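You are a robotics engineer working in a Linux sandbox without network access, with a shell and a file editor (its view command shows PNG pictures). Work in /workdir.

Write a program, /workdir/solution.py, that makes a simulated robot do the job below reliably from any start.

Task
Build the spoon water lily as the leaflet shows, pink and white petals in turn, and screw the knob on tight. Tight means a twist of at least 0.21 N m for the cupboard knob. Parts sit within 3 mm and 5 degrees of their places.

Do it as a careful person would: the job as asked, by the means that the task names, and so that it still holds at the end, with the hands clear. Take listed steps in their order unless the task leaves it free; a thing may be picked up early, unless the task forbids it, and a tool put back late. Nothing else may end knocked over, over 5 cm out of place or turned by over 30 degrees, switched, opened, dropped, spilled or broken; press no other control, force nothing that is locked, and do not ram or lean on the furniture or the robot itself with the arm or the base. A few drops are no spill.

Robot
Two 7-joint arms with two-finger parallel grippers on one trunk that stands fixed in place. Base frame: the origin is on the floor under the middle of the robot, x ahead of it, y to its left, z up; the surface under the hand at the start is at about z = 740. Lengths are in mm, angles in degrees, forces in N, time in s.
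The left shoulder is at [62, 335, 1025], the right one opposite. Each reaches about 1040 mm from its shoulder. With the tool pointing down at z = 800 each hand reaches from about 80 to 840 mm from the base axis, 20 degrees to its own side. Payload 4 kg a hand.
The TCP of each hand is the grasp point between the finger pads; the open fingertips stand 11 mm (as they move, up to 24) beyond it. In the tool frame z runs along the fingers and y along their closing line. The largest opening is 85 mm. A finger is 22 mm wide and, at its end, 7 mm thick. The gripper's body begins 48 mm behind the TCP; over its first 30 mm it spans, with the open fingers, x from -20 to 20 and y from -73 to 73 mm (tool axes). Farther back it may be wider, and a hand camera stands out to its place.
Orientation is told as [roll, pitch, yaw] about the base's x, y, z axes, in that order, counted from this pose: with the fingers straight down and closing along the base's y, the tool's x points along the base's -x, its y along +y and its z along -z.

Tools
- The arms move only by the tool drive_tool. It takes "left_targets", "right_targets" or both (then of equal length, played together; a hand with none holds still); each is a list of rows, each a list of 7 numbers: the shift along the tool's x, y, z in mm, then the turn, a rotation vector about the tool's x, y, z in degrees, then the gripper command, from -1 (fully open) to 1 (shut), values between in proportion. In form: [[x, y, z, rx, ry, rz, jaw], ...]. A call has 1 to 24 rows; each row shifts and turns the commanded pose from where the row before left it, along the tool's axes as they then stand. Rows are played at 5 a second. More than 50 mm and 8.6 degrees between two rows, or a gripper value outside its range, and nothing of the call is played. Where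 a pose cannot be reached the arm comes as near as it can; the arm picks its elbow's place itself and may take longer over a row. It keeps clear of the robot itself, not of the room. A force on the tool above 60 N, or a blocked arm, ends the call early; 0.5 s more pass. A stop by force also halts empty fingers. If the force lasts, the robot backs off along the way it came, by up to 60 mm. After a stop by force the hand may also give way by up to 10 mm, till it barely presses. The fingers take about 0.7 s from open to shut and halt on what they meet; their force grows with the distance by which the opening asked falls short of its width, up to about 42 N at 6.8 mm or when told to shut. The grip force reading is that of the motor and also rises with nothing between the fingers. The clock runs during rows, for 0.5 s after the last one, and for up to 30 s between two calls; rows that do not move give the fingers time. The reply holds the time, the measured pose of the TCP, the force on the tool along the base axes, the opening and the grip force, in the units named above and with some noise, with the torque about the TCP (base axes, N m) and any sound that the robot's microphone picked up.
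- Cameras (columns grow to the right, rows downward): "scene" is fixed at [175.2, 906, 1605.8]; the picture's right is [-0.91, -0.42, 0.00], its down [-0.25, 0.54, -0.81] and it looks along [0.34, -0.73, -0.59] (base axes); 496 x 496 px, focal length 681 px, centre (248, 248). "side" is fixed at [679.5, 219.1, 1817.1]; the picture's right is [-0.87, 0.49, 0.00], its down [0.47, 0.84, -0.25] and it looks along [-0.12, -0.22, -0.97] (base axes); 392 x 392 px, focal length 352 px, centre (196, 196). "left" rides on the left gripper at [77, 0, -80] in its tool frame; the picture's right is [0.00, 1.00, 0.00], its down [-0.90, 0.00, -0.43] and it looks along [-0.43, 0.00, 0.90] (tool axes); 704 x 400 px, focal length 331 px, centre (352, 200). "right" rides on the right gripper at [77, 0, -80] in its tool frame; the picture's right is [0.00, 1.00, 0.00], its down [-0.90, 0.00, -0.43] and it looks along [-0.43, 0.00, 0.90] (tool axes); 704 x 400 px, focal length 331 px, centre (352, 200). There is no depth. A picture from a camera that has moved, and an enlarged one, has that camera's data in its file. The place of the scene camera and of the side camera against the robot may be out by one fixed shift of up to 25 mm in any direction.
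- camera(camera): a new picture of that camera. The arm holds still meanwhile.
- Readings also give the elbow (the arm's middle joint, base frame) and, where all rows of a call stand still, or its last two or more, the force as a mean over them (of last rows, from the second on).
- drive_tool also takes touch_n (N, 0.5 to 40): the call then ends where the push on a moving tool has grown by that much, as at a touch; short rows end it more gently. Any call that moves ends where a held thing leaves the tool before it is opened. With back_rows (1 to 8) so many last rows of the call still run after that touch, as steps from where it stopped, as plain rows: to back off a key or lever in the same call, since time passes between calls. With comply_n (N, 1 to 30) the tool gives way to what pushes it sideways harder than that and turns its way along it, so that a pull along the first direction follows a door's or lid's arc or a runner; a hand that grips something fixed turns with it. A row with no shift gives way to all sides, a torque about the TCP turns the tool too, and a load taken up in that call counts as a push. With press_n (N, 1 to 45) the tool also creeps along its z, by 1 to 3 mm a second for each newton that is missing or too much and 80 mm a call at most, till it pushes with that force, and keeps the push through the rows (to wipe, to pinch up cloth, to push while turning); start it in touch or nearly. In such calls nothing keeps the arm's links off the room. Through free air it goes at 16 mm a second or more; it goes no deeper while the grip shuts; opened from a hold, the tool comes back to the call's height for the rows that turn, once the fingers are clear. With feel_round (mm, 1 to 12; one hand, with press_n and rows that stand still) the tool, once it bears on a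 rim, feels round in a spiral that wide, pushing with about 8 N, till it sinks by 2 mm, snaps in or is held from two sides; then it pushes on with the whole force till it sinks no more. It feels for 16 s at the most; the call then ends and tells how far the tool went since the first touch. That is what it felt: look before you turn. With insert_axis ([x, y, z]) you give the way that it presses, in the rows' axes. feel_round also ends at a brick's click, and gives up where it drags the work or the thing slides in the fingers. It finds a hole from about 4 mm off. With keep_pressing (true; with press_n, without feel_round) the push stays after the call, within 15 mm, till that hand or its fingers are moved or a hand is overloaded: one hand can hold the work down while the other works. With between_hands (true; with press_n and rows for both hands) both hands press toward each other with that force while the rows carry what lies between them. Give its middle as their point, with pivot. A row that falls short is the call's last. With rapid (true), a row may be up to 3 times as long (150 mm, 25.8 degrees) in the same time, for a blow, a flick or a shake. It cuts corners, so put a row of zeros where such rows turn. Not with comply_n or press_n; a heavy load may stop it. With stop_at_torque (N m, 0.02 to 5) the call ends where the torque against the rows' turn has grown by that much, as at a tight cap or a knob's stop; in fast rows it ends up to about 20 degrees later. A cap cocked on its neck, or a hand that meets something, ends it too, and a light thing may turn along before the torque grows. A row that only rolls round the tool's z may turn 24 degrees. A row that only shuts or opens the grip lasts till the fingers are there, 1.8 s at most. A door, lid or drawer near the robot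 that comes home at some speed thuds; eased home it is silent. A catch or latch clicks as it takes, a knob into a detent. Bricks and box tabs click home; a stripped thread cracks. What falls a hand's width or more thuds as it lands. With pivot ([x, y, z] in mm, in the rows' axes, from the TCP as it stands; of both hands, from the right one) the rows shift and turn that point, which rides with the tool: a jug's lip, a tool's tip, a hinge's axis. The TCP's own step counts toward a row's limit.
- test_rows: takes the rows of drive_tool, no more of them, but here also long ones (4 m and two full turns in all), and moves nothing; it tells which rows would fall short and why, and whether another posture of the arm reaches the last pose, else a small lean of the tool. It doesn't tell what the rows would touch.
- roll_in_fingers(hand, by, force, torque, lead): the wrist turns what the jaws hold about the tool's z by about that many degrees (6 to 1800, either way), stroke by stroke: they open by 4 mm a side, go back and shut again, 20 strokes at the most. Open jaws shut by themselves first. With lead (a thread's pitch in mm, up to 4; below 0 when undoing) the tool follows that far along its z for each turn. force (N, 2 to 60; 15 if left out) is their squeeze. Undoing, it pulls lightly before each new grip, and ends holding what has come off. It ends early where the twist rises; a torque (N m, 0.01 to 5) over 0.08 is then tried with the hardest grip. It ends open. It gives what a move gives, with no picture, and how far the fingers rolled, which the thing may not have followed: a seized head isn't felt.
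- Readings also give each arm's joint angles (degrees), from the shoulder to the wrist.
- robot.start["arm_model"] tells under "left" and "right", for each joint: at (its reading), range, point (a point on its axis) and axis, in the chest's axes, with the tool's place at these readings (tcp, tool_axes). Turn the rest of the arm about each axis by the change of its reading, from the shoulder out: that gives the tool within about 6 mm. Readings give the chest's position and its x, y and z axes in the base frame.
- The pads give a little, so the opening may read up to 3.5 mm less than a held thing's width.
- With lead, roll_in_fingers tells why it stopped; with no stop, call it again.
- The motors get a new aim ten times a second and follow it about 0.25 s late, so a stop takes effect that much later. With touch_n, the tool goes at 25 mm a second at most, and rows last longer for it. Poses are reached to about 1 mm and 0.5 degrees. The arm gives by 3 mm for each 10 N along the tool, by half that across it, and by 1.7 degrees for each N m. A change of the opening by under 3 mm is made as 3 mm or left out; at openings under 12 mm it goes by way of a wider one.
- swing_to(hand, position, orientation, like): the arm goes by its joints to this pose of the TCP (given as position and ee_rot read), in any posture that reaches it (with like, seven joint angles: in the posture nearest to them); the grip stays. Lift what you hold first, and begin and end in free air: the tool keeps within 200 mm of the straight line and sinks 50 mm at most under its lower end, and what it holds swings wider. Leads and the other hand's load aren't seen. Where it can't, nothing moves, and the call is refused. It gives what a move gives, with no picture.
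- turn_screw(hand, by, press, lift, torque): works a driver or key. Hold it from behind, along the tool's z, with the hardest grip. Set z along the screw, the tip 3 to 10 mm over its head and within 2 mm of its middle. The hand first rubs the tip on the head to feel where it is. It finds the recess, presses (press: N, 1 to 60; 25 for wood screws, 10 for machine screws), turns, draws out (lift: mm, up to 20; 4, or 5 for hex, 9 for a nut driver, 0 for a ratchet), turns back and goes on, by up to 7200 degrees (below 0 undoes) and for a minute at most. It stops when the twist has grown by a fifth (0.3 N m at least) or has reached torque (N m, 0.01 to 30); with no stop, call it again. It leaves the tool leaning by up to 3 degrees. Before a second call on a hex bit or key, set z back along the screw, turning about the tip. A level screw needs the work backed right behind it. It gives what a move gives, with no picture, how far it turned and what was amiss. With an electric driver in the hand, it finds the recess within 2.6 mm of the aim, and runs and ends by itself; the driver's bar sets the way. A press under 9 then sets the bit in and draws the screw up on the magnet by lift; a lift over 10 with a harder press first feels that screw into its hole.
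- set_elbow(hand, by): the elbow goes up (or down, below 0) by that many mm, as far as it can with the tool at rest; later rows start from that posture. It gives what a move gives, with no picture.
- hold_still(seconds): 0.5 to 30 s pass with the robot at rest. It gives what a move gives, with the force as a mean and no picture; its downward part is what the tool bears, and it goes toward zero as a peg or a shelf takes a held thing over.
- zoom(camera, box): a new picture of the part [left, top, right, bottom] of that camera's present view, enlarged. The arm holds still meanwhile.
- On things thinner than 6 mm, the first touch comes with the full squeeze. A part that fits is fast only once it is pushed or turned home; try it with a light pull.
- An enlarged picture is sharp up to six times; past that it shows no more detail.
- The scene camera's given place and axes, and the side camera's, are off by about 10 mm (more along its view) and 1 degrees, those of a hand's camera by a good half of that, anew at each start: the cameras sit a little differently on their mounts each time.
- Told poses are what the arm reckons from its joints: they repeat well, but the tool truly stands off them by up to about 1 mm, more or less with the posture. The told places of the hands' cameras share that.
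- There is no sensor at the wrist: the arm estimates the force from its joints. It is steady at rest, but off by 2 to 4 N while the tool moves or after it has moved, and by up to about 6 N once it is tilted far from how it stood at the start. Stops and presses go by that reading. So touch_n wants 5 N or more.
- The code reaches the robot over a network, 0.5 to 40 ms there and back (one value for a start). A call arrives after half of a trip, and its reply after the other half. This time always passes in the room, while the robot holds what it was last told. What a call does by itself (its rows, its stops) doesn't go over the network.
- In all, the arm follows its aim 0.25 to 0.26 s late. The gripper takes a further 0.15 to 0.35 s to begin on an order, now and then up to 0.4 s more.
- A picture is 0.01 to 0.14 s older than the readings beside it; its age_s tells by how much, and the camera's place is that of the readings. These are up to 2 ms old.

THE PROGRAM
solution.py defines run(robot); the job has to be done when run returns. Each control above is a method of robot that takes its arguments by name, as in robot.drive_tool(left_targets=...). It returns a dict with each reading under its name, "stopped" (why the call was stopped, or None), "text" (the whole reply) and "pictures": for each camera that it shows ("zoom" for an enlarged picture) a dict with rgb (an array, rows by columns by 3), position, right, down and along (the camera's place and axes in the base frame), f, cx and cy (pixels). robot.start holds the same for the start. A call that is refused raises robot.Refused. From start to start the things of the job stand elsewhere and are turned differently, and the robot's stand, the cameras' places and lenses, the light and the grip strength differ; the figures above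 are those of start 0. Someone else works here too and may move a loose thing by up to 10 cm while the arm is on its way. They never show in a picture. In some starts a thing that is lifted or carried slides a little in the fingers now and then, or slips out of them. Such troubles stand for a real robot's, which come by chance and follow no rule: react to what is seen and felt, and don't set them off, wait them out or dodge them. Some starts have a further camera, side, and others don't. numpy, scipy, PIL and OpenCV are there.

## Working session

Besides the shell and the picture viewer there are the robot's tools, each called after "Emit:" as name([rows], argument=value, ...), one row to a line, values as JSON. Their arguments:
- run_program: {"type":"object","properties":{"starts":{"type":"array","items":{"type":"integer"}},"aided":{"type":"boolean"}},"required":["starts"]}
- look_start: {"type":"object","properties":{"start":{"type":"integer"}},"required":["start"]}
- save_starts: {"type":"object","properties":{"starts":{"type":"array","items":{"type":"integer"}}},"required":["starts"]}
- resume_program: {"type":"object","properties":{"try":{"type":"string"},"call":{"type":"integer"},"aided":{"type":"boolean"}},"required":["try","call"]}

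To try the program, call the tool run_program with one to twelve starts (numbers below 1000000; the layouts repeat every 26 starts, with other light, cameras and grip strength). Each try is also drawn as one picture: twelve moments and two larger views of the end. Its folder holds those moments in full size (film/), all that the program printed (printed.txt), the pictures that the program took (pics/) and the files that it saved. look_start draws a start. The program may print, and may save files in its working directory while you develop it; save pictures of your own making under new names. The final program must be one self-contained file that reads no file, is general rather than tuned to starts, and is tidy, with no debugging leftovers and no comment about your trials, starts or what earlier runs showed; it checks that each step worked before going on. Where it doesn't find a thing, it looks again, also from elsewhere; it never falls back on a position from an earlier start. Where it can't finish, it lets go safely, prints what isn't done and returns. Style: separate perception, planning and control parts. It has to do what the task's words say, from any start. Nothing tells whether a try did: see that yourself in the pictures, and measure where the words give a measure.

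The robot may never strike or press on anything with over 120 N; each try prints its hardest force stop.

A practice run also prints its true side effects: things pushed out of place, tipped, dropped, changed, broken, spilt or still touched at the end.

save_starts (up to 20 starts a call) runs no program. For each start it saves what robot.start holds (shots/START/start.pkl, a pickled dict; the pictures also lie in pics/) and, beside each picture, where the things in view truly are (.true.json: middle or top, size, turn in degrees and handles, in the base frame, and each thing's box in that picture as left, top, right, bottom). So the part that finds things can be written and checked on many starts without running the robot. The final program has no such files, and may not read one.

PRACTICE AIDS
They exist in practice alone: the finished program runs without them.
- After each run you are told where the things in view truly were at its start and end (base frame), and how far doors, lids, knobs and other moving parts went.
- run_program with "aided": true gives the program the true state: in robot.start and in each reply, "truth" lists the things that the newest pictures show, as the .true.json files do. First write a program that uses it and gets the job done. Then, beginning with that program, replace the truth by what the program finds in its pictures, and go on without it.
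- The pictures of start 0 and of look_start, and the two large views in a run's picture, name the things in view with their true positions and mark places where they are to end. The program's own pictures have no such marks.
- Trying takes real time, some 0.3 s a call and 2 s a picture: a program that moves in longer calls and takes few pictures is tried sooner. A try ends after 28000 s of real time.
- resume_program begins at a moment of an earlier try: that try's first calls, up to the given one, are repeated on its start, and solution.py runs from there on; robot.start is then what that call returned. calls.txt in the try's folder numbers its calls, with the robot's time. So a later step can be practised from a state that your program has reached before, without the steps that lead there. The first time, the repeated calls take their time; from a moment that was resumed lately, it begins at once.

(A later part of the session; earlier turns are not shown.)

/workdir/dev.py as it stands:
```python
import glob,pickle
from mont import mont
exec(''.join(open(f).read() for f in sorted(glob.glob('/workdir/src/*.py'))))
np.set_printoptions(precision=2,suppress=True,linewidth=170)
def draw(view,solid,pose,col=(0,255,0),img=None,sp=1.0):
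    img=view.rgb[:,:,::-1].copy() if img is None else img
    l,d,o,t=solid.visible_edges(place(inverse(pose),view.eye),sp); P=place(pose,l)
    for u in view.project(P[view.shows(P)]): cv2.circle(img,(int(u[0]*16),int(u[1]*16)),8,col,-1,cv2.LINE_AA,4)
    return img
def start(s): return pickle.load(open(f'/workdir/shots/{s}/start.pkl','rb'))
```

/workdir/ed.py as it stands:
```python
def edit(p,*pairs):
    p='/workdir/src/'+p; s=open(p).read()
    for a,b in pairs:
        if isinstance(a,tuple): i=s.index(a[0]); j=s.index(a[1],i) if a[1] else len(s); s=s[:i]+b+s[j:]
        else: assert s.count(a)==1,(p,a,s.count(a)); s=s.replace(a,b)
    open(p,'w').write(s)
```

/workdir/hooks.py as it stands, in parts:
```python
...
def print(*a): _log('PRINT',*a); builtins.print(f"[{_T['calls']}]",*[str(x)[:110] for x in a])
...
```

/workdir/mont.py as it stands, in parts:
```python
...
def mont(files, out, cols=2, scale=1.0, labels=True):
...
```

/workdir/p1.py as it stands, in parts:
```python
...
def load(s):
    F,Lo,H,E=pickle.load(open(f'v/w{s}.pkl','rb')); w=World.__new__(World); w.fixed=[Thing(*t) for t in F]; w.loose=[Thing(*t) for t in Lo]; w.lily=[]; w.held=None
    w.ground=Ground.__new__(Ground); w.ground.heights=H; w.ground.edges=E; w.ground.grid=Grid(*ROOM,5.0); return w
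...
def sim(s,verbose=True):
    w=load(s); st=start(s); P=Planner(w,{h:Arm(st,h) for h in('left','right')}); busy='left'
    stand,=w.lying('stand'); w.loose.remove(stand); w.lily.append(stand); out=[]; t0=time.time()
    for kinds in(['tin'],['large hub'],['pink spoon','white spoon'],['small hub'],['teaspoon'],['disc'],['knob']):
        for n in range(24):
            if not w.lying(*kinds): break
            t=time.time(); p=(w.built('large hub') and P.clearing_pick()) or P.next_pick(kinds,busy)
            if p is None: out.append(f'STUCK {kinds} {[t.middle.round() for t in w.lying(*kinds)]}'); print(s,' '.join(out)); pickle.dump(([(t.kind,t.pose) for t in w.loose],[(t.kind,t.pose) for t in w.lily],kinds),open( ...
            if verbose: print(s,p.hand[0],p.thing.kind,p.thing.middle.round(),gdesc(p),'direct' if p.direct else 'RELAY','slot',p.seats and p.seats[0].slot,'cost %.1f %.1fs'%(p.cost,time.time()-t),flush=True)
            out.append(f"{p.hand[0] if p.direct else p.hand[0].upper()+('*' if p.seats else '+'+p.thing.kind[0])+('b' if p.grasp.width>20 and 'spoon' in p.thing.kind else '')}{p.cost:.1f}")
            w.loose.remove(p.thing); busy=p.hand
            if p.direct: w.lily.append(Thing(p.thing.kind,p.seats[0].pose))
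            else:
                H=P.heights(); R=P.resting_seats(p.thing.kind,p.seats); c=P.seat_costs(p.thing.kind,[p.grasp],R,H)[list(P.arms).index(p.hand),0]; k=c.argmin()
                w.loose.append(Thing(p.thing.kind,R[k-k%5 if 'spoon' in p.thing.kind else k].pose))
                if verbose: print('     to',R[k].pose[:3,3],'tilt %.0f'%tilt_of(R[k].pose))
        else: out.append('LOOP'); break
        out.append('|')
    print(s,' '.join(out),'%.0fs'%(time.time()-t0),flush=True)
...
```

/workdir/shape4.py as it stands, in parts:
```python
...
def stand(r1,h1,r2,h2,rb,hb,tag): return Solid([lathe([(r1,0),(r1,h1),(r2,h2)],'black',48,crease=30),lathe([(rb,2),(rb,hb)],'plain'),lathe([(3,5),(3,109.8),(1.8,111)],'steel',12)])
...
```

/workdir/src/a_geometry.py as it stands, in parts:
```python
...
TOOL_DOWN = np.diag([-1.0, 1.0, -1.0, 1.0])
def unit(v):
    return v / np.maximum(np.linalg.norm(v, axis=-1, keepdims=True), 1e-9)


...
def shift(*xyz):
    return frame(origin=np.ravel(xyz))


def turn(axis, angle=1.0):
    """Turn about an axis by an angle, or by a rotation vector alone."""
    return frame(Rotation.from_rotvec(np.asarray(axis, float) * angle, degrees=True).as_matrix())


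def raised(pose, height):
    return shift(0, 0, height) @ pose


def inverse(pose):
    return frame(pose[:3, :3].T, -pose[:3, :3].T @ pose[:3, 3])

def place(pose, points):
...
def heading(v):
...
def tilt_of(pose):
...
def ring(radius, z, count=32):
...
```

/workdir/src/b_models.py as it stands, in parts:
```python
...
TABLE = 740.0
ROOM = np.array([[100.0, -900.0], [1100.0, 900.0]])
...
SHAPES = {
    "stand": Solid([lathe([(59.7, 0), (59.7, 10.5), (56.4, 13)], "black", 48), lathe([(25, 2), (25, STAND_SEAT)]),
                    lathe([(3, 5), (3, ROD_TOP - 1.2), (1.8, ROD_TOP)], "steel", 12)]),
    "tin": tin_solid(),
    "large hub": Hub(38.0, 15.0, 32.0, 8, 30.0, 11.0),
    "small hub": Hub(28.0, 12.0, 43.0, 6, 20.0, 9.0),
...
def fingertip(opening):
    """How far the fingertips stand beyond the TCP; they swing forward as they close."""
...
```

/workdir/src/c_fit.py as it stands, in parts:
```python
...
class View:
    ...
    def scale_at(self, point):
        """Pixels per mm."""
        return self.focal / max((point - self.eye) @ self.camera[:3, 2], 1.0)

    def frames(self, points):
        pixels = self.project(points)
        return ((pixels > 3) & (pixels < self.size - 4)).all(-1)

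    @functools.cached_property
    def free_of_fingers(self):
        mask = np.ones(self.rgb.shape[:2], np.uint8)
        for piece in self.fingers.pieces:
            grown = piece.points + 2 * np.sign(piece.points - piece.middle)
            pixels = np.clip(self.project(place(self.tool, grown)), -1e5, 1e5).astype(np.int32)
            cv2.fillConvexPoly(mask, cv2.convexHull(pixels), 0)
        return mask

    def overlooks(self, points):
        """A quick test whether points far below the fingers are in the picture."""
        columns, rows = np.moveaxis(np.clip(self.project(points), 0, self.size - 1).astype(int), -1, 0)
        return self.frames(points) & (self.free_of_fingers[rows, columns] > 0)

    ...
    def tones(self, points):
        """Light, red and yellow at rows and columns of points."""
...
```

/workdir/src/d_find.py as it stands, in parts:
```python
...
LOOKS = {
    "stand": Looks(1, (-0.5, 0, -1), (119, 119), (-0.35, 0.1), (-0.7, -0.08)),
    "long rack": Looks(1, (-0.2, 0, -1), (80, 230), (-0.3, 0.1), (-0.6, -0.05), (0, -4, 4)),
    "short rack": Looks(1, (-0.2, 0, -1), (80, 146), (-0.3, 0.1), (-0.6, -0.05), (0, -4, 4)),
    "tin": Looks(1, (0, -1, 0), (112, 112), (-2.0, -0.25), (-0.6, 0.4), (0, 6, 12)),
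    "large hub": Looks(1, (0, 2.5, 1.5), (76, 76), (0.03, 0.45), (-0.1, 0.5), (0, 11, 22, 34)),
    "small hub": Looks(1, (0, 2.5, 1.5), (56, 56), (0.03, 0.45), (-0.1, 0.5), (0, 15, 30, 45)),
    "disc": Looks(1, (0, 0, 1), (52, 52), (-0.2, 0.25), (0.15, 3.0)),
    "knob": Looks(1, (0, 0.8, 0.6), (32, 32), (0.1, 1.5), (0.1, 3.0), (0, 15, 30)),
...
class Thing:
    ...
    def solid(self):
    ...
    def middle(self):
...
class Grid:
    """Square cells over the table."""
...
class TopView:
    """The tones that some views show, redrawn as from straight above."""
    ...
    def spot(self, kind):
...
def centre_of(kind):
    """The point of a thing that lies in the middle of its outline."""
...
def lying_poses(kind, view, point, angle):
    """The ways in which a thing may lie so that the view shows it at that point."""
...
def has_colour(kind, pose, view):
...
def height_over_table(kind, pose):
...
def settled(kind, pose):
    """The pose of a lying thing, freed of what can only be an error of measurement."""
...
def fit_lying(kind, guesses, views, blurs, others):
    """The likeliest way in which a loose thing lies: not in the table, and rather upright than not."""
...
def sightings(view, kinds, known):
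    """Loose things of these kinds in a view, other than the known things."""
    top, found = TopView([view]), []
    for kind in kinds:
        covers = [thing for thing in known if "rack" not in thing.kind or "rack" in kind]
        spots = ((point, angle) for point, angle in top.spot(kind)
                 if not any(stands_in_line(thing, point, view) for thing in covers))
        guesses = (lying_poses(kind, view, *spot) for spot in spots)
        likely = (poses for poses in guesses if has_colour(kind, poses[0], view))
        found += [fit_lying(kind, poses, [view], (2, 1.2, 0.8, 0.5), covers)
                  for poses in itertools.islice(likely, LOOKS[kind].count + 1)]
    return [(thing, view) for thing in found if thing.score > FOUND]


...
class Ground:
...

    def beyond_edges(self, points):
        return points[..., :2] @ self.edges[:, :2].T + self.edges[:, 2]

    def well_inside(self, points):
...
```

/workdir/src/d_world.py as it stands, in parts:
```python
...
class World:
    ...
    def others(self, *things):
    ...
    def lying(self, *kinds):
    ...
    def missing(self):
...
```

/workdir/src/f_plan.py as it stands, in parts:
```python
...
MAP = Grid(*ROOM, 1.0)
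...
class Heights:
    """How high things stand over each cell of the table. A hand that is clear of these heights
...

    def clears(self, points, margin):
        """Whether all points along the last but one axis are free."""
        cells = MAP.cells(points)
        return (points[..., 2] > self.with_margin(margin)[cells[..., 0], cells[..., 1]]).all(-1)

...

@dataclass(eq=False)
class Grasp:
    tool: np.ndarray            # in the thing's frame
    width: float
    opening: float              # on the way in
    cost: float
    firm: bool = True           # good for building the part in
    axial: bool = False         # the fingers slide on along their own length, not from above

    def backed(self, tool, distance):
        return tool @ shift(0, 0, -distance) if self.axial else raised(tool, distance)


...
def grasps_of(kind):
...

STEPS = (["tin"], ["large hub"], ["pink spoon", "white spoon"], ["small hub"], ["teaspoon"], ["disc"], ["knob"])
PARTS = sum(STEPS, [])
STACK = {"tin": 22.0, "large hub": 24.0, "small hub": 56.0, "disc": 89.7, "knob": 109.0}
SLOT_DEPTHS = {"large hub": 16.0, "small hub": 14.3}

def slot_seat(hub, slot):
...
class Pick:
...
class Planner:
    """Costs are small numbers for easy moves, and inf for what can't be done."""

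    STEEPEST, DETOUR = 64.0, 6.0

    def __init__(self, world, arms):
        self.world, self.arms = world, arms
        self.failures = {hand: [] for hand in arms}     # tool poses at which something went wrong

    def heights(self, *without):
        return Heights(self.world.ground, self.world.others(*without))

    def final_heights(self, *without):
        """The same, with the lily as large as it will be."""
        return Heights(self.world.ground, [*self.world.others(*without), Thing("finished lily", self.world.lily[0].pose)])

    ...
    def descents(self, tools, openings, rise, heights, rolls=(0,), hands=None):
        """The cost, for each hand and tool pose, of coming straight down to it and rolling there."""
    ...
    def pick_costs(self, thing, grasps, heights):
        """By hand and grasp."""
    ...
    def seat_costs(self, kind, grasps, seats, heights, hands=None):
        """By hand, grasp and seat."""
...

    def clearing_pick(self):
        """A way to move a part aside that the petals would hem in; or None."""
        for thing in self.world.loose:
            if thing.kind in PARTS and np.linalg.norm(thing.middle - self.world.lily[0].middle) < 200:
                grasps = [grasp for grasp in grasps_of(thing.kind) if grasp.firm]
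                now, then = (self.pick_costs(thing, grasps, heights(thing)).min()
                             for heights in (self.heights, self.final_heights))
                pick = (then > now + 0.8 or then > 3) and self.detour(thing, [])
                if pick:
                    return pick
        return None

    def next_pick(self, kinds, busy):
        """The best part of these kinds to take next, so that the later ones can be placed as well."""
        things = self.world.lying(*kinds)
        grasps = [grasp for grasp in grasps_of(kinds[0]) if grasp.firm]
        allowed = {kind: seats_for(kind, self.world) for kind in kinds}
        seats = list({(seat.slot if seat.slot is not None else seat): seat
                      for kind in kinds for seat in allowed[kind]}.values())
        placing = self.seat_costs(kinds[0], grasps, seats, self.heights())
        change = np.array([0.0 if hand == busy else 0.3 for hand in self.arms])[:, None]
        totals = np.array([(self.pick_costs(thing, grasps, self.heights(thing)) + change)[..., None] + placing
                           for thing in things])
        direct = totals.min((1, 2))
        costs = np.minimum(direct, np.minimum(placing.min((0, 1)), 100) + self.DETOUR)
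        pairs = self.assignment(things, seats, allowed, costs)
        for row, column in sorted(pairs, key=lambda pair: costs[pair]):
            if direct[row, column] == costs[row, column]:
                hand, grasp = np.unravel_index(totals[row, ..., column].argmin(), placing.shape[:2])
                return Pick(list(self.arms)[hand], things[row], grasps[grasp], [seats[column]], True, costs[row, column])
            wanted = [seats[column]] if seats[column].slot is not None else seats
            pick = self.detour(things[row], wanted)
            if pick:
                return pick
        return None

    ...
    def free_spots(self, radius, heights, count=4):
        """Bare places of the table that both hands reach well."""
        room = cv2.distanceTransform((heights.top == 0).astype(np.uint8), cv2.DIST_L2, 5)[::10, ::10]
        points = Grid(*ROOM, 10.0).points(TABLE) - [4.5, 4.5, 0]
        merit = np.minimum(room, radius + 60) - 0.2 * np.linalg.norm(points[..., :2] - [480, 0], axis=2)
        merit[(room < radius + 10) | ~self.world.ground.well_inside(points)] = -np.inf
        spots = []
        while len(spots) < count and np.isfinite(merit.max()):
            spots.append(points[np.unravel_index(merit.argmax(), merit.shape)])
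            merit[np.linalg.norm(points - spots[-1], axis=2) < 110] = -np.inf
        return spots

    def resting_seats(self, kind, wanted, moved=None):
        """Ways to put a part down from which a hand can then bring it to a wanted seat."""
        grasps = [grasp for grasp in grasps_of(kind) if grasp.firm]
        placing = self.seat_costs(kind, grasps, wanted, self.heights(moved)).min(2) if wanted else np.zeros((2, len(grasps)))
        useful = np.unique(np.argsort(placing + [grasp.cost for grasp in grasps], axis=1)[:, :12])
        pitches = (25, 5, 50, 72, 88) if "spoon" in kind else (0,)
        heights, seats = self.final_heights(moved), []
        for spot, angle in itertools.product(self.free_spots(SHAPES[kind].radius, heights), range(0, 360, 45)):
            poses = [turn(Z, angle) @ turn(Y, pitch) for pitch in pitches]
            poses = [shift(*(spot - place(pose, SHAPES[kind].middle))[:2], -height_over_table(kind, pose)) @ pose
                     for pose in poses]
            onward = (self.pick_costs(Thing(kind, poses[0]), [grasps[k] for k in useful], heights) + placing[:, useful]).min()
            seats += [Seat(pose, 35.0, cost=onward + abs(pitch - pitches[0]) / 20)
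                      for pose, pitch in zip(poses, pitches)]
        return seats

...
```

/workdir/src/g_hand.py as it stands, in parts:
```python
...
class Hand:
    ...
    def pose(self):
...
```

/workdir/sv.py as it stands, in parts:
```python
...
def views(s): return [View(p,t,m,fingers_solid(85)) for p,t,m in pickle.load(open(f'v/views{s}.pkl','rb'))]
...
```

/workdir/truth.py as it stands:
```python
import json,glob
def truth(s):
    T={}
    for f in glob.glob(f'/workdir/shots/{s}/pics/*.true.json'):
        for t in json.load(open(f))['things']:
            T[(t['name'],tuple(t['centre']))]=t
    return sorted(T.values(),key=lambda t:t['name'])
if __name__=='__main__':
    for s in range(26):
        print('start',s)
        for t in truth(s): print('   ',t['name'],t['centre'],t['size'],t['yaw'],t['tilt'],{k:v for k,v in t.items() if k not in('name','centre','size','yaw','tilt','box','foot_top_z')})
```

```bash
cd /workdir; cat > q2.py <<'EOF'
from sv import *
ims=[]
for s,kind in((5,'short rack'),(10,'disc')):
    V=views(s); w=load(s); print(s,w.missing())
    for k,v in enumerate(V):
        top=TopView([v]); sp=top.spot(kind); shown=False
        for point,angle in sp[:4]:
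            poses=lying_poses(kind,v,point,angle); hc=has_colour(kind,poses[0],v)
            inside = ring(1, 0, 16) * [*LOOKS[kind].outline, 0] * 0.3 + centre_of(kind)
            tone=np.median(v.tones(place(poses[0], inside)[None])[0], axis=0) - v.table_tones
            th=fit_lying(kind,poses,[v],(2,1.2,.8,.5),[])
            print(' view',k,point.round(),angle,hc,tone,'score %.2f'%th.score,th.pose[:3,3].round())
        if (s==5 and k in(0,1)) or (s==10 and k in(0,1,2,3)): ims.append(v.rgb[:,:,::-1])
mont(ims,'v/m.jpg',2,.5)
EOF
python q2.py
```

```text
5 ['short rack']
 view 1 [701. -23. 752.] 95 True [-0.85 -0.13 -0.32] score 0.21 [695. -16. 740.]
 view 1 [669. -27. 752.] 95 True [-0.89 -0.13 -0.31] score 0.19 [677. -18. 740.]
 view 1 [ 731. -239.  752.] 175 True [-0.59 -0.05 -0.18] score 0.79 [ 744. -236.  743.]
 view 1 [ 765. -267.  752.] 5 True [-0.59 -0.05 -0.18] score 0.20 [ 751. -260.  740.]
 view 2 [701.  -1. 752.] 65 True [-1.01 -0.13 -0.3 ] score 0.19 [696.   5. 742.]
 view 2 [665. -19. 752.] 5 True [-1.04 -0.13 -0.29] score 0.17 [667. -17. 740.]
 view 2 [ 737. -211.  752.] 175 True [-0.64 -0.05 -0.16] score 0.58 [ 744. -230.  744.]
 view 2 [669.  17. 752.] 170 True [-1.04 -0.13 -0.3 ] score 0.20 [662.  17. 741.]
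 view 3 [681. 321. 752.] 5 True [-0.26 -0.07 -0.21] score 0.62 [680. 317. 742.]
 view 3 [677. 367. 752.] 0 True [-0.2  -0.06 -0.21] score 0.43 [680. 362. 742.]
 view 3 [759. 725. 752.] 140 False [-0.5  -0.03  0.  ] score 0.30 [758. 725. 740.]
 view 4 [681. 229. 752.] 0 True [-0.38 -0.07 -0.21] score 0.56 [680. 233. 742.]
 view 4 [681. 317. 752.] 0 True [-0.41 -0.06 -0.2 ] score 0.57 [679. 317. 742.]
 view 4 [681. 189. 752.] 0 True [-0.31 -0.07 -0.22] score 0.46 [680. 193. 742.]
 view 5 [682. 227. 752.] 0 True [-0.43 -0.06 -0.19] score 0.58 [680. 232. 742.]
 view 5 [682. 273. 752.] 5 True [-0.49 -0.06 -0.18] score 0.43 [680. 269. 742.]
 view 5 [870. 145. 752.] 0 True [ 0.01 -0.08 -0.21] score 0.25 [880. 148. 740.]
 view 5 [682. -21. 752.] 165 True [-0.99 -0.12 -0.31] score 0.26 [688. -17. 740.]
10 ['disc']
 view 0 [ 670. -458.  752.] 0 True [-0.45  0.18  0.23] score 0.34 [ 669. -460.  740.]
 view 0 [ 946. -600.  752.] 0 False [-0.76  0.04  0.07] score 0.18 [ 947. -598.  740.]
 view 0 [ 536. -404.  752.] 0 True [-0.24  0.14  0.22] score 0.24 [ 536. -402.  741.]
 view 1 [ 793. -349.  752.] 0 False [ 0.04 -0.01  0.12] score 0.81 [ 798. -351.  741.]
 view 1 [ 889. -205.  752.] 0 True [-0.4   0.01  0.26] score 0.19 [ 889. -203.  740.]
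 view 1 [ 661. -447.  752.] 0 True [-0.52  0.2   0.25] score 0.33 [ 665. -454.  740.]
 view 1 [ 525. -377.  752.] 0 True [-0.2   0.14  0.21] score 0.25 [ 527. -380.  741.]
 view 2 [ 938. -137.  752.] 0 True [-0.71  0.14  1.  ] score 0.34 [ 940. -141.  740.]
 view 2 [ 890. -263.  752.] 0 True [-0.35  0.02  0.29] score 0.27 [ 888. -267.  740.]
 view 2 [ 628. -233.  752.] 0 False [-0.44  0.06  0.07] score 0.17 [ 628. -233.  740.]
 view 2 [928.   5. 752.] 0 False [-0.53  0.03 -0.15] score 0.24 [927.   6. 740.]
 view 3 [532. 587. 752.] 0 False [-0.25  0.1   0.13] score 0.51 [531. 589. 740.]
 view 4 [568. 209. 752.] 0 False [-0.24 -0.   -0.02] score 0.16 [567. 209. 740.]
 view 4 [568. 151. 752.] 0 False [-0.09 -0.01 -0.03] score 0.23 [567. 147. 740.]
 view 4 [698. 239. 752.] 0 False [-0.2   0.01 -0.  ] score 0.15 [706. 246. 740.]
 view 5 [936.  95. 752.] 0 True [-0.64  0.17  0.16] score 0.25 [940.  99. 740.]
 view 5 [948. 197. 752.] 0 False [-0.41  0.02  0.04] score 0.17 [947. 200. 740.]
 view 5 [640.  23. 752.] 0 False [ 0.02 -0.   -0.  ] score 0.19 [641.  22. 740.]
 view 5 [566. 213. 752.] 0 False [-0.27  0.01  0.  ] score 0.21 [567. 215. 740.]
```

View /workdir/v/m.jpg

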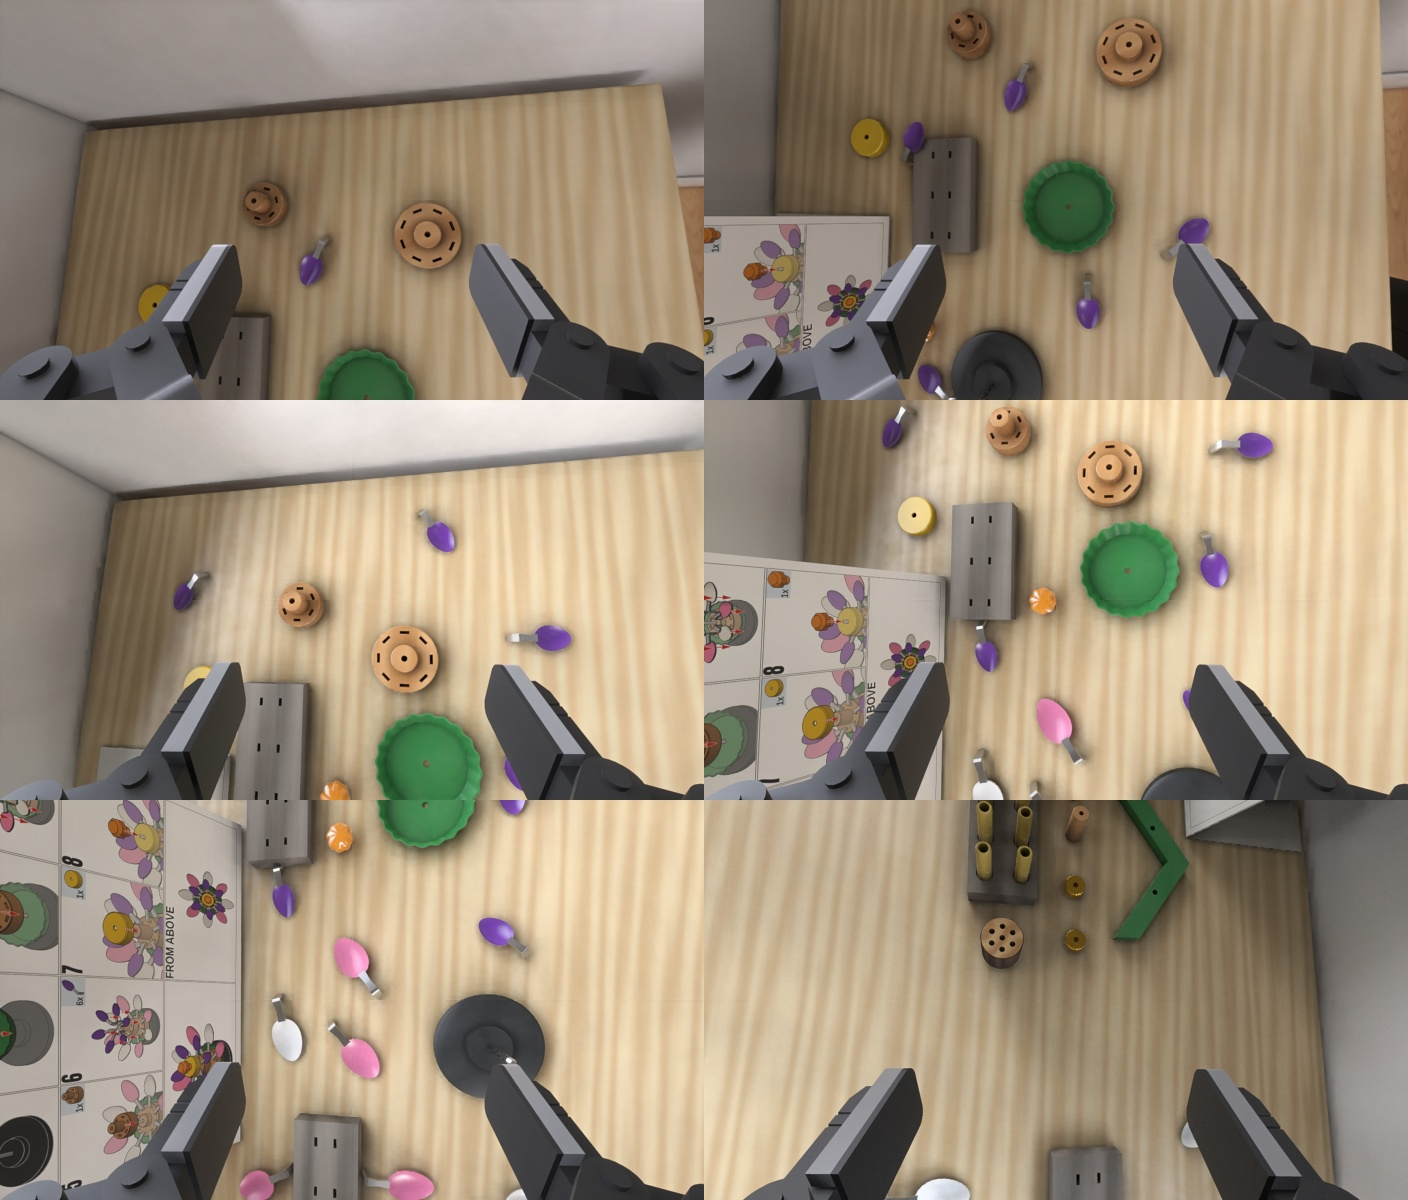

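```bash
cd /workdir; cat > e1.py <<'EOF'
from ed import edit
edit('d_find.py',
 ("(-0.2, 0.25), (0.15, 3.0))","(-0.2, 0.25), (0.08, 3.0))"),
 ("LOOKS[kind].count + 1)]","LOOKS[kind].count + 3)]"),
 ("    def beyond_edges(self","""    def unknown_places(self):
        \"\"\"The middles of the unknown things, the nearest to the robot first.\"\"\"
        middles = cv2.connectedComponentsWithStats(((0 < self.heights) & (self.heights < self.WALL)).astype(np.uint8))[3]
        points = [np.r_[self.grid.low + (middle[::-1] + 0.5) * self.grid.cell, TABLE] for middle in middles[1:]]
        return sorted(points, key=np.linalg.norm)

    def beyond_edges(self"""))
edit('f_plan.py',
 ("    def clears(self, points, margin):","""    @functools.cached_property
    def room(self):
        \"\"\"How far each cell is from anything that stands on the table.\"\"\"
        return cv2.distanceTransform((self.top == 0).astype(np.uint8), cv2.DIST_L2, 5)

    def clears(self, points, margin):"""),
 ("@dataclass(eq=False)\nclass Seat:","""def firm_grasps(kind):
    return [grasp for grasp in grasps_of(kind) if grasp.firm]


def presses_on(thing):
    \"\"\"Ways to set the shut fingers' tips on a spoon's bowl.\"\"\"
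    return [Grasp(inverse(thing.pose) @ shift(thing.centre) @ turn(Z, yaw) @ turn(Y, lean) @ TOOL_DOWN
                  @ shift(0, 0, -fingertip(0) - 3), 0.0, 0.0, abs(lean) / 30, False)
            for yaw in heading(thing.pose[:, 0]) + np.arange(0, 360, 45) for lean in (0, -15, 15, -30, 30)]


@dataclass(eq=False)
class Seat:"""),
 ('STEPS = (["tin"], ["large hub"], ["pink spoon", "white spoon"], ["small hub"], ["teaspoon"], ["disc"], ["knob"])',
  'STEPS = (["stand"], ["tin"], ["large hub"], ["pink spoon", "white spoon"], ["small hub"], ["teaspoon"],\n         ["disc"], ["knob"])'),
 ('SLOT_DEPTHS = {','KNOB_TRAVEL = 7.0\nSLOT_DEPTHS = {'),
 ("    cost: float\n\n\nclass Planner","    cost: float\n    pull: np.ndarray = None     # if given, the thing is not lifted but dragged by this much\n\n\nclass Planner"),
 ("STEEPEST, DETOUR = 64.0, 6.0","STEEPEST, DETOUR, DRAG = 64.0, 6.0, 4.0"),
 ("""        return Heights(self.world.ground, [*self.world.others(*without), Thing("finished lily", self.world.lily[0].pose)])""",
  """        finished = [Thing("finished lily", thing.pose) for thing in self.world.things if thing.kind == "stand"]
        return Heights(self.world.ground, self.world.others(*without) + finished)"""),
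 (("    def clearing_pick(self):","    def next_pick("),'''    def is_workable(self, stand, limit):
        """Whether the hands could set in petals all round, with the stand at this pose."""
        heights = Heights(self.world.ground, self.world.fixed + self.world.lying("long rack", "short rack"))
        hubs = [Thing("small hub", raised(stand, STACK["small hub"]) @ turn(Z, angle)) for angle in range(0, 360, 15)]
        grasps = firm_grasps("teaspoon")
        costs = self.seat_costs("teaspoon", grasps, [slot_seat(hub, 0) for hub in hubs], heights).min(0)
        return (heights.clears(place(stand, ring(112, 55)), Heights.FAIR)
                and (costs.T + [grasp.cost for grasp in grasps]).min(1).max() < limit)

    def stand_pick(self, stand):
        """The shortest move that brings the stand to a workable place; None if it is at one, or none is near."""
        if self.is_workable(stand.pose, 3.0):
            return None
        heights, grasps = self.heights(stand), grasps_of("stand")
        offsets = np.vstack([ring(radius, 0, 12) for radius in (25, 40, 70, 100)])
        for pose in (shift(offset) @ stand.pose for offset in offsets):
            if heights.clears(place(pose, ring(60, 2, 90)), Heights.FAIR) and self.is_workable(pose, 2.0):
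                seats = [Seat(pose, 35.0)]
                costs = self.pick_costs(stand, grasps, heights) + self.seat_costs("stand", grasps, seats, heights)[..., 0]
                hand, grasp = np.unravel_index(costs.argmin(), costs.shape)
                if np.isfinite(costs.min()):
                    return Pick(list(self.arms)[hand], stand, grasps[grasp], seats, True, costs.min())
        return None

    def clearing_pick(self):
        """A way to move a part aside that the petals would hem in; or None."""
        for thing in self.world.lying(*PARTS):
            if np.linalg.norm(thing.middle - self.world.lily[0].middle) < 200:
                now, then = (self.pick_costs(thing, firm_grasps(thing.kind), heights(thing)).min()
                             for heights in (self.heights, self.final_heights))
                pick = (then > now + 0.8 or then > 3) and self.detour(thing, [])
                if pick:
                    return pick
        return None

'''),
 ("""        grasps = [grasp for grasp in grasps_of(kinds[0]) if grasp.firm]\n""","        grasps = firm_grasps(kinds[0])\n"),
 (("        room = cv2.distanceTransform((heights.top","        points = Grid(*ROOM, 10.0)"),"        room = heights.room[::10, ::10]\n"),
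 (("    def resting_seats(self",None),'''    def rests(self, kind, pitches, grasps, wanted, moved):
        """Ways to put a part down, with what it then costs to bring it to a wanted seat by one of the grasps.
        Let go at any of the pitches, it comes to lie at the first one."""
        placing = np.zeros((len(self.arms), len(grasps)))
        if wanted:
            placing = self.seat_costs(kind, grasps, wanted, self.heights(moved)).min(2)
        useful = np.unique(np.argsort(placing + [grasp.cost for grasp in grasps], axis=1)[:, :12])
        heights, seats = self.final_heights(moved), []
        for spot, angle in itertools.product(self.free_spots(SHAPES[kind].radius, heights), range(0, 360, 45)):
            poses = [turn(Z, angle) @ turn(Y, pitch) for pitch in pitches]
            poses = [shift(*(spot - place(pose, SHAPES[kind].middle))[:2], -height_over_table(kind, pose)) @ pose
                     for pose in poses]
            picking = self.pick_costs(Thing(kind, poses[0]), [grasps[k] for k in useful], heights)
            seats += [Seat(pose, 35.0, cost=(picking + placing[:, useful]).min() + abs(pitch - pitches[0]) / 20)
                      for pose, pitch in zip(poses, pitches)]
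        return seats

    def resting_seats(self, kind, wanted, moved=None):
        """First the ways to lay a part down upright; then, for a spoon, upside down and ready to be turned over."""
        upright = self.rests(kind, (25, 5, 50, 72, 88) if "spoon" in kind else (0,), firm_grasps(kind), wanted, moved)
        yield upright
        if "spoon" in kind:
            from_behind = [grasp for grasp in grasps_of(kind) if (turn(Y, 193.5) @ grasp.tool)[2, 2] < -0.55]
            yield self.rests(kind, (193.5, 170, 215), from_behind, upright[3:80:5] + upright[4:80:5], moved)

    def detour(self, thing, wanted):
        """The best way to move a part that can't be brought to its seat as it lies; or None."""
        picks = self.relays(thing, wanted) + (self.drags(thing) if "spoon" in thing.kind else [])
        return min(picks, key=lambda pick: pick.cost, default=None)

    def relays(self, thing, wanted):
        """For each hand the best way to take a part and put it down better."""
        grasps, heights = grasps_of(thing.kind), self.heights(thing)
        picking, picks = self.pick_costs(thing, grasps, heights), []
        for rests in self.resting_seats(thing.kind, wanted, thing) if np.isfinite(picking.min()) else []:
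            for row, hand in enumerate(self.arms):
                best = [k for k in np.argsort(picking[row]) if np.isfinite(picking[row, k])]
                for some in (best[first:first + 10] for first in range(0, len(best), 10)):
                    placing = self.seat_costs(thing.kind, [grasps[k] for k in some], rests, heights, [hand])
                    costs = picking[row, some] + placing[row].min(1)
                    if np.isfinite(costs.min()):
                        picks.append(Pick(hand, thing, grasps[some[costs.argmin()]], wanted, False, costs.min()))
                        break
            if picks:
                break
        return picks

    def drags(self, thing):
        """Ways to pull a spoon that is hemmed in over the table, to where it has more room."""
        def room_at(pull):
            cells = MAP.cells(thing.points + pull)
            return min(room[cells[:, 0], cells[:, 1]].min(), 40) - 0.1 * np.linalg.norm(pull) - 0.05 * pull[0]

        heights, room = self.heights(thing), self.final_heights(thing).room
        low = Heights(self.world.ground, self.world.others(thing, *self.world.lily[1:]))
        points = place(raised(settled(thing.kind, thing.pose), 3), thing.solid.points)
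        pulls = [pull for pull in np.vstack([ring(length, 0, 16) for length in (30, 55, 80)])
                 if room_at(pull) > max(room_at(0 * pull), 0) + 5 and self.world.ground.well_inside(thing.centre + pull)
                 and low.clears(points + np.linspace(10 * unit(pull), pull, 12)[:, None], Heights.NONE).all()]
        grasps, picks = presses_on(thing), []
        pressing = self.pick_costs(thing, grasps, heights)
        for pull in sorted(pulls, key=room_at)[-4:]:
            costs = pressing + self.DRAG + (40 - room_at(pull)) / 15 + np.max(
                [self.descents([shift(share * pull) @ thing.pose @ grasp.tool for grasp in grasps], 0, 35.0, heights)
                 for share in (0.5, 1)], axis=0)
            hand, grasp = np.unravel_index(costs.argmin(), costs.shape)
            if np.isfinite(costs.min()):
                picks.append(Pick(list(self.arms)[hand], thing, grasps[grasp], [], False, costs.min(), pull))
        return picks
'''))
EOF
python e1.py; cat > e2.py <<'EOF'
s=open('p1.py').read()
s=s.replace("stand,=w.lying('stand'); w.loose.remove(stand); w.lily.append(stand); out=[]; t0=time.time()",
"""stand,=w.lying('stand'); out=[]; t0=time.time(); p=P.stand_pick(stand)
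    if p: out.append(f'STAND{(p.seats[0].pose-stand.pose)[:2,3].round()} {p.hand} {p.cost:.1f}'); stand.pose=p.seats[0].pose
    w.loose.remove(stand); w.lily.append(stand)""")
s=s.replace("            w.loose.remove(p.thing); busy=p.hand\n","            busy=p.hand\n            if p.pull is not None: out[-1]+=f'DRAG{p.pull[:2].round()}'; p.thing.pose=shift(p.pull)@p.thing.pose; continue\n            w.loose.remove(p.thing)\n")
i=s.index("                H=P.heights(); R="); j=s.index("                if verbose: print('     to'")
s=s[:i]+"""                for n,R in enumerate(P.resting_seats(p.thing.kind,p.seats)):
                    c=P.seat_costs(p.thing.kind,[p.grasp],R,P.heights())[list(P.arms).index(p.hand),0]; k=c.argmin()
                    if np.isfinite(c.min()): break
                w.loose.append(Thing(p.thing.kind,R[k-k%(3 if n else 5) if 'spoon' in p.thing.kind else k].pose)); out[-1]+='@%.0f'%tilt_of(R[k].pose)
"""+s[j:]
open('p1.py','w').write(s)
EOF
python e2.py; (python p1.py q 4 9 11 > v/a.txt 2>&1 &  python p1.py q 17 21 5 8 > v/b.txt 2>&1; wait); cat v/a.txt v/b.txt
```

```text
4 l0.1 | r0.3 | R+p0.1@25 L+t2.0@25 L+t0.1@25 L+t0.1@25 R+k0.0@0 r0.4 l0.7 l0.4 l0.4 l0.4 l1.0 L*0.9@25 l0.4 L*1.0@25 l0.4 | r0.4 | r0.4 r0.6 r0.6 r0.6 l0.7 R+t4.1DRAG[-30.   0.] R*4.5@72 r0.6 | r0.3 | r0.0 | 30s
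9 l0.2 | r0.3 | L+w0.1@25 R+t0.3@25 R+t0.1@25 r0.6 r0.6 l0.7 l0.4 l0.4 l0.4 l0.4 L+w4.4DRAG[ 21. -51.] l2.3 | r0.3 | r0.4 r0.5 r0.5 r0.5 r2.0 r2.5 | r0.0 | r2.0 | 19s
11 STAND[-12.  22.] left 0.3 l0.1 | l0.3 | R+t0.1@25 L+p0.1@25 L+p1.8@25 l0.4 l0.4 l0.4 l0.4 l1.1 l1.2 l1.6 l1.8 | r1.5 | l0.7 l0.6 l0.6 R*1.6@25 l1.8 R+t4.3DRAG[-80.   0.] l1.8 R*b4.0@25 l1.8 | R*0.4@0 l0.6 | R*0.7@0 l1.0 | 26s
17 l0.1 | r0.8 | R+t0.1@25 r0.4 l0.7 l0.4 l0.7 l0.7 l0.8 l2.1 L+p5.0DRAG[39. 39.] l0.9 | l0.2 | l0.4 r2.0 l2.9 R*0.8@25 l1.7 R*1.1@25 l0.9 R*2.1@25 l1.0 | r0.8 | R*0.3@0 l0.4 | 26s
21 l0.1 | r0.3 | R+t0.1@25 R+w0.1@25 L+p0.1@25 R+tb3.2@25 r0.4 r0.4 r0.4 r0.4 r0.4 l0.7 l0.4 l0.4 | r0.3 | r0.4 r0.4 r0.5 r0.6 r0.9 R+t4.1DRAG[-30.   0.] R*5.4@167 L*4.9@88 l0.6 | r0.6 | r0.0 | 24s
5 l0.1 | r0.6 | L+t0.1@25 L+p0.5@25 L+t6.5DRAG[31. 74.] L+t0.8@25 R+k0.5@0 r0.4 r0.4 l0.7 l0.4 l0.4 l1.1 l1.6 L*1.8@25 r1.4 | r0.3 | r0.4 r0.6 l0.8 l1.9 r2.5 STUCK ['teaspoon'] [array([ 784., -304.,  762.])]
8 l0.1 | r0.3 | R+t0.8@25 L+t0.8@25 L+p0.5@25 l0.4 l0.4 l0.4 l0.5 l0.7 l1.1 l1.1 L+p5.4DRAG[39. 39.] STUCK ['pink spoon', 'white spoon'] [array([777., 394., 760.])]
```

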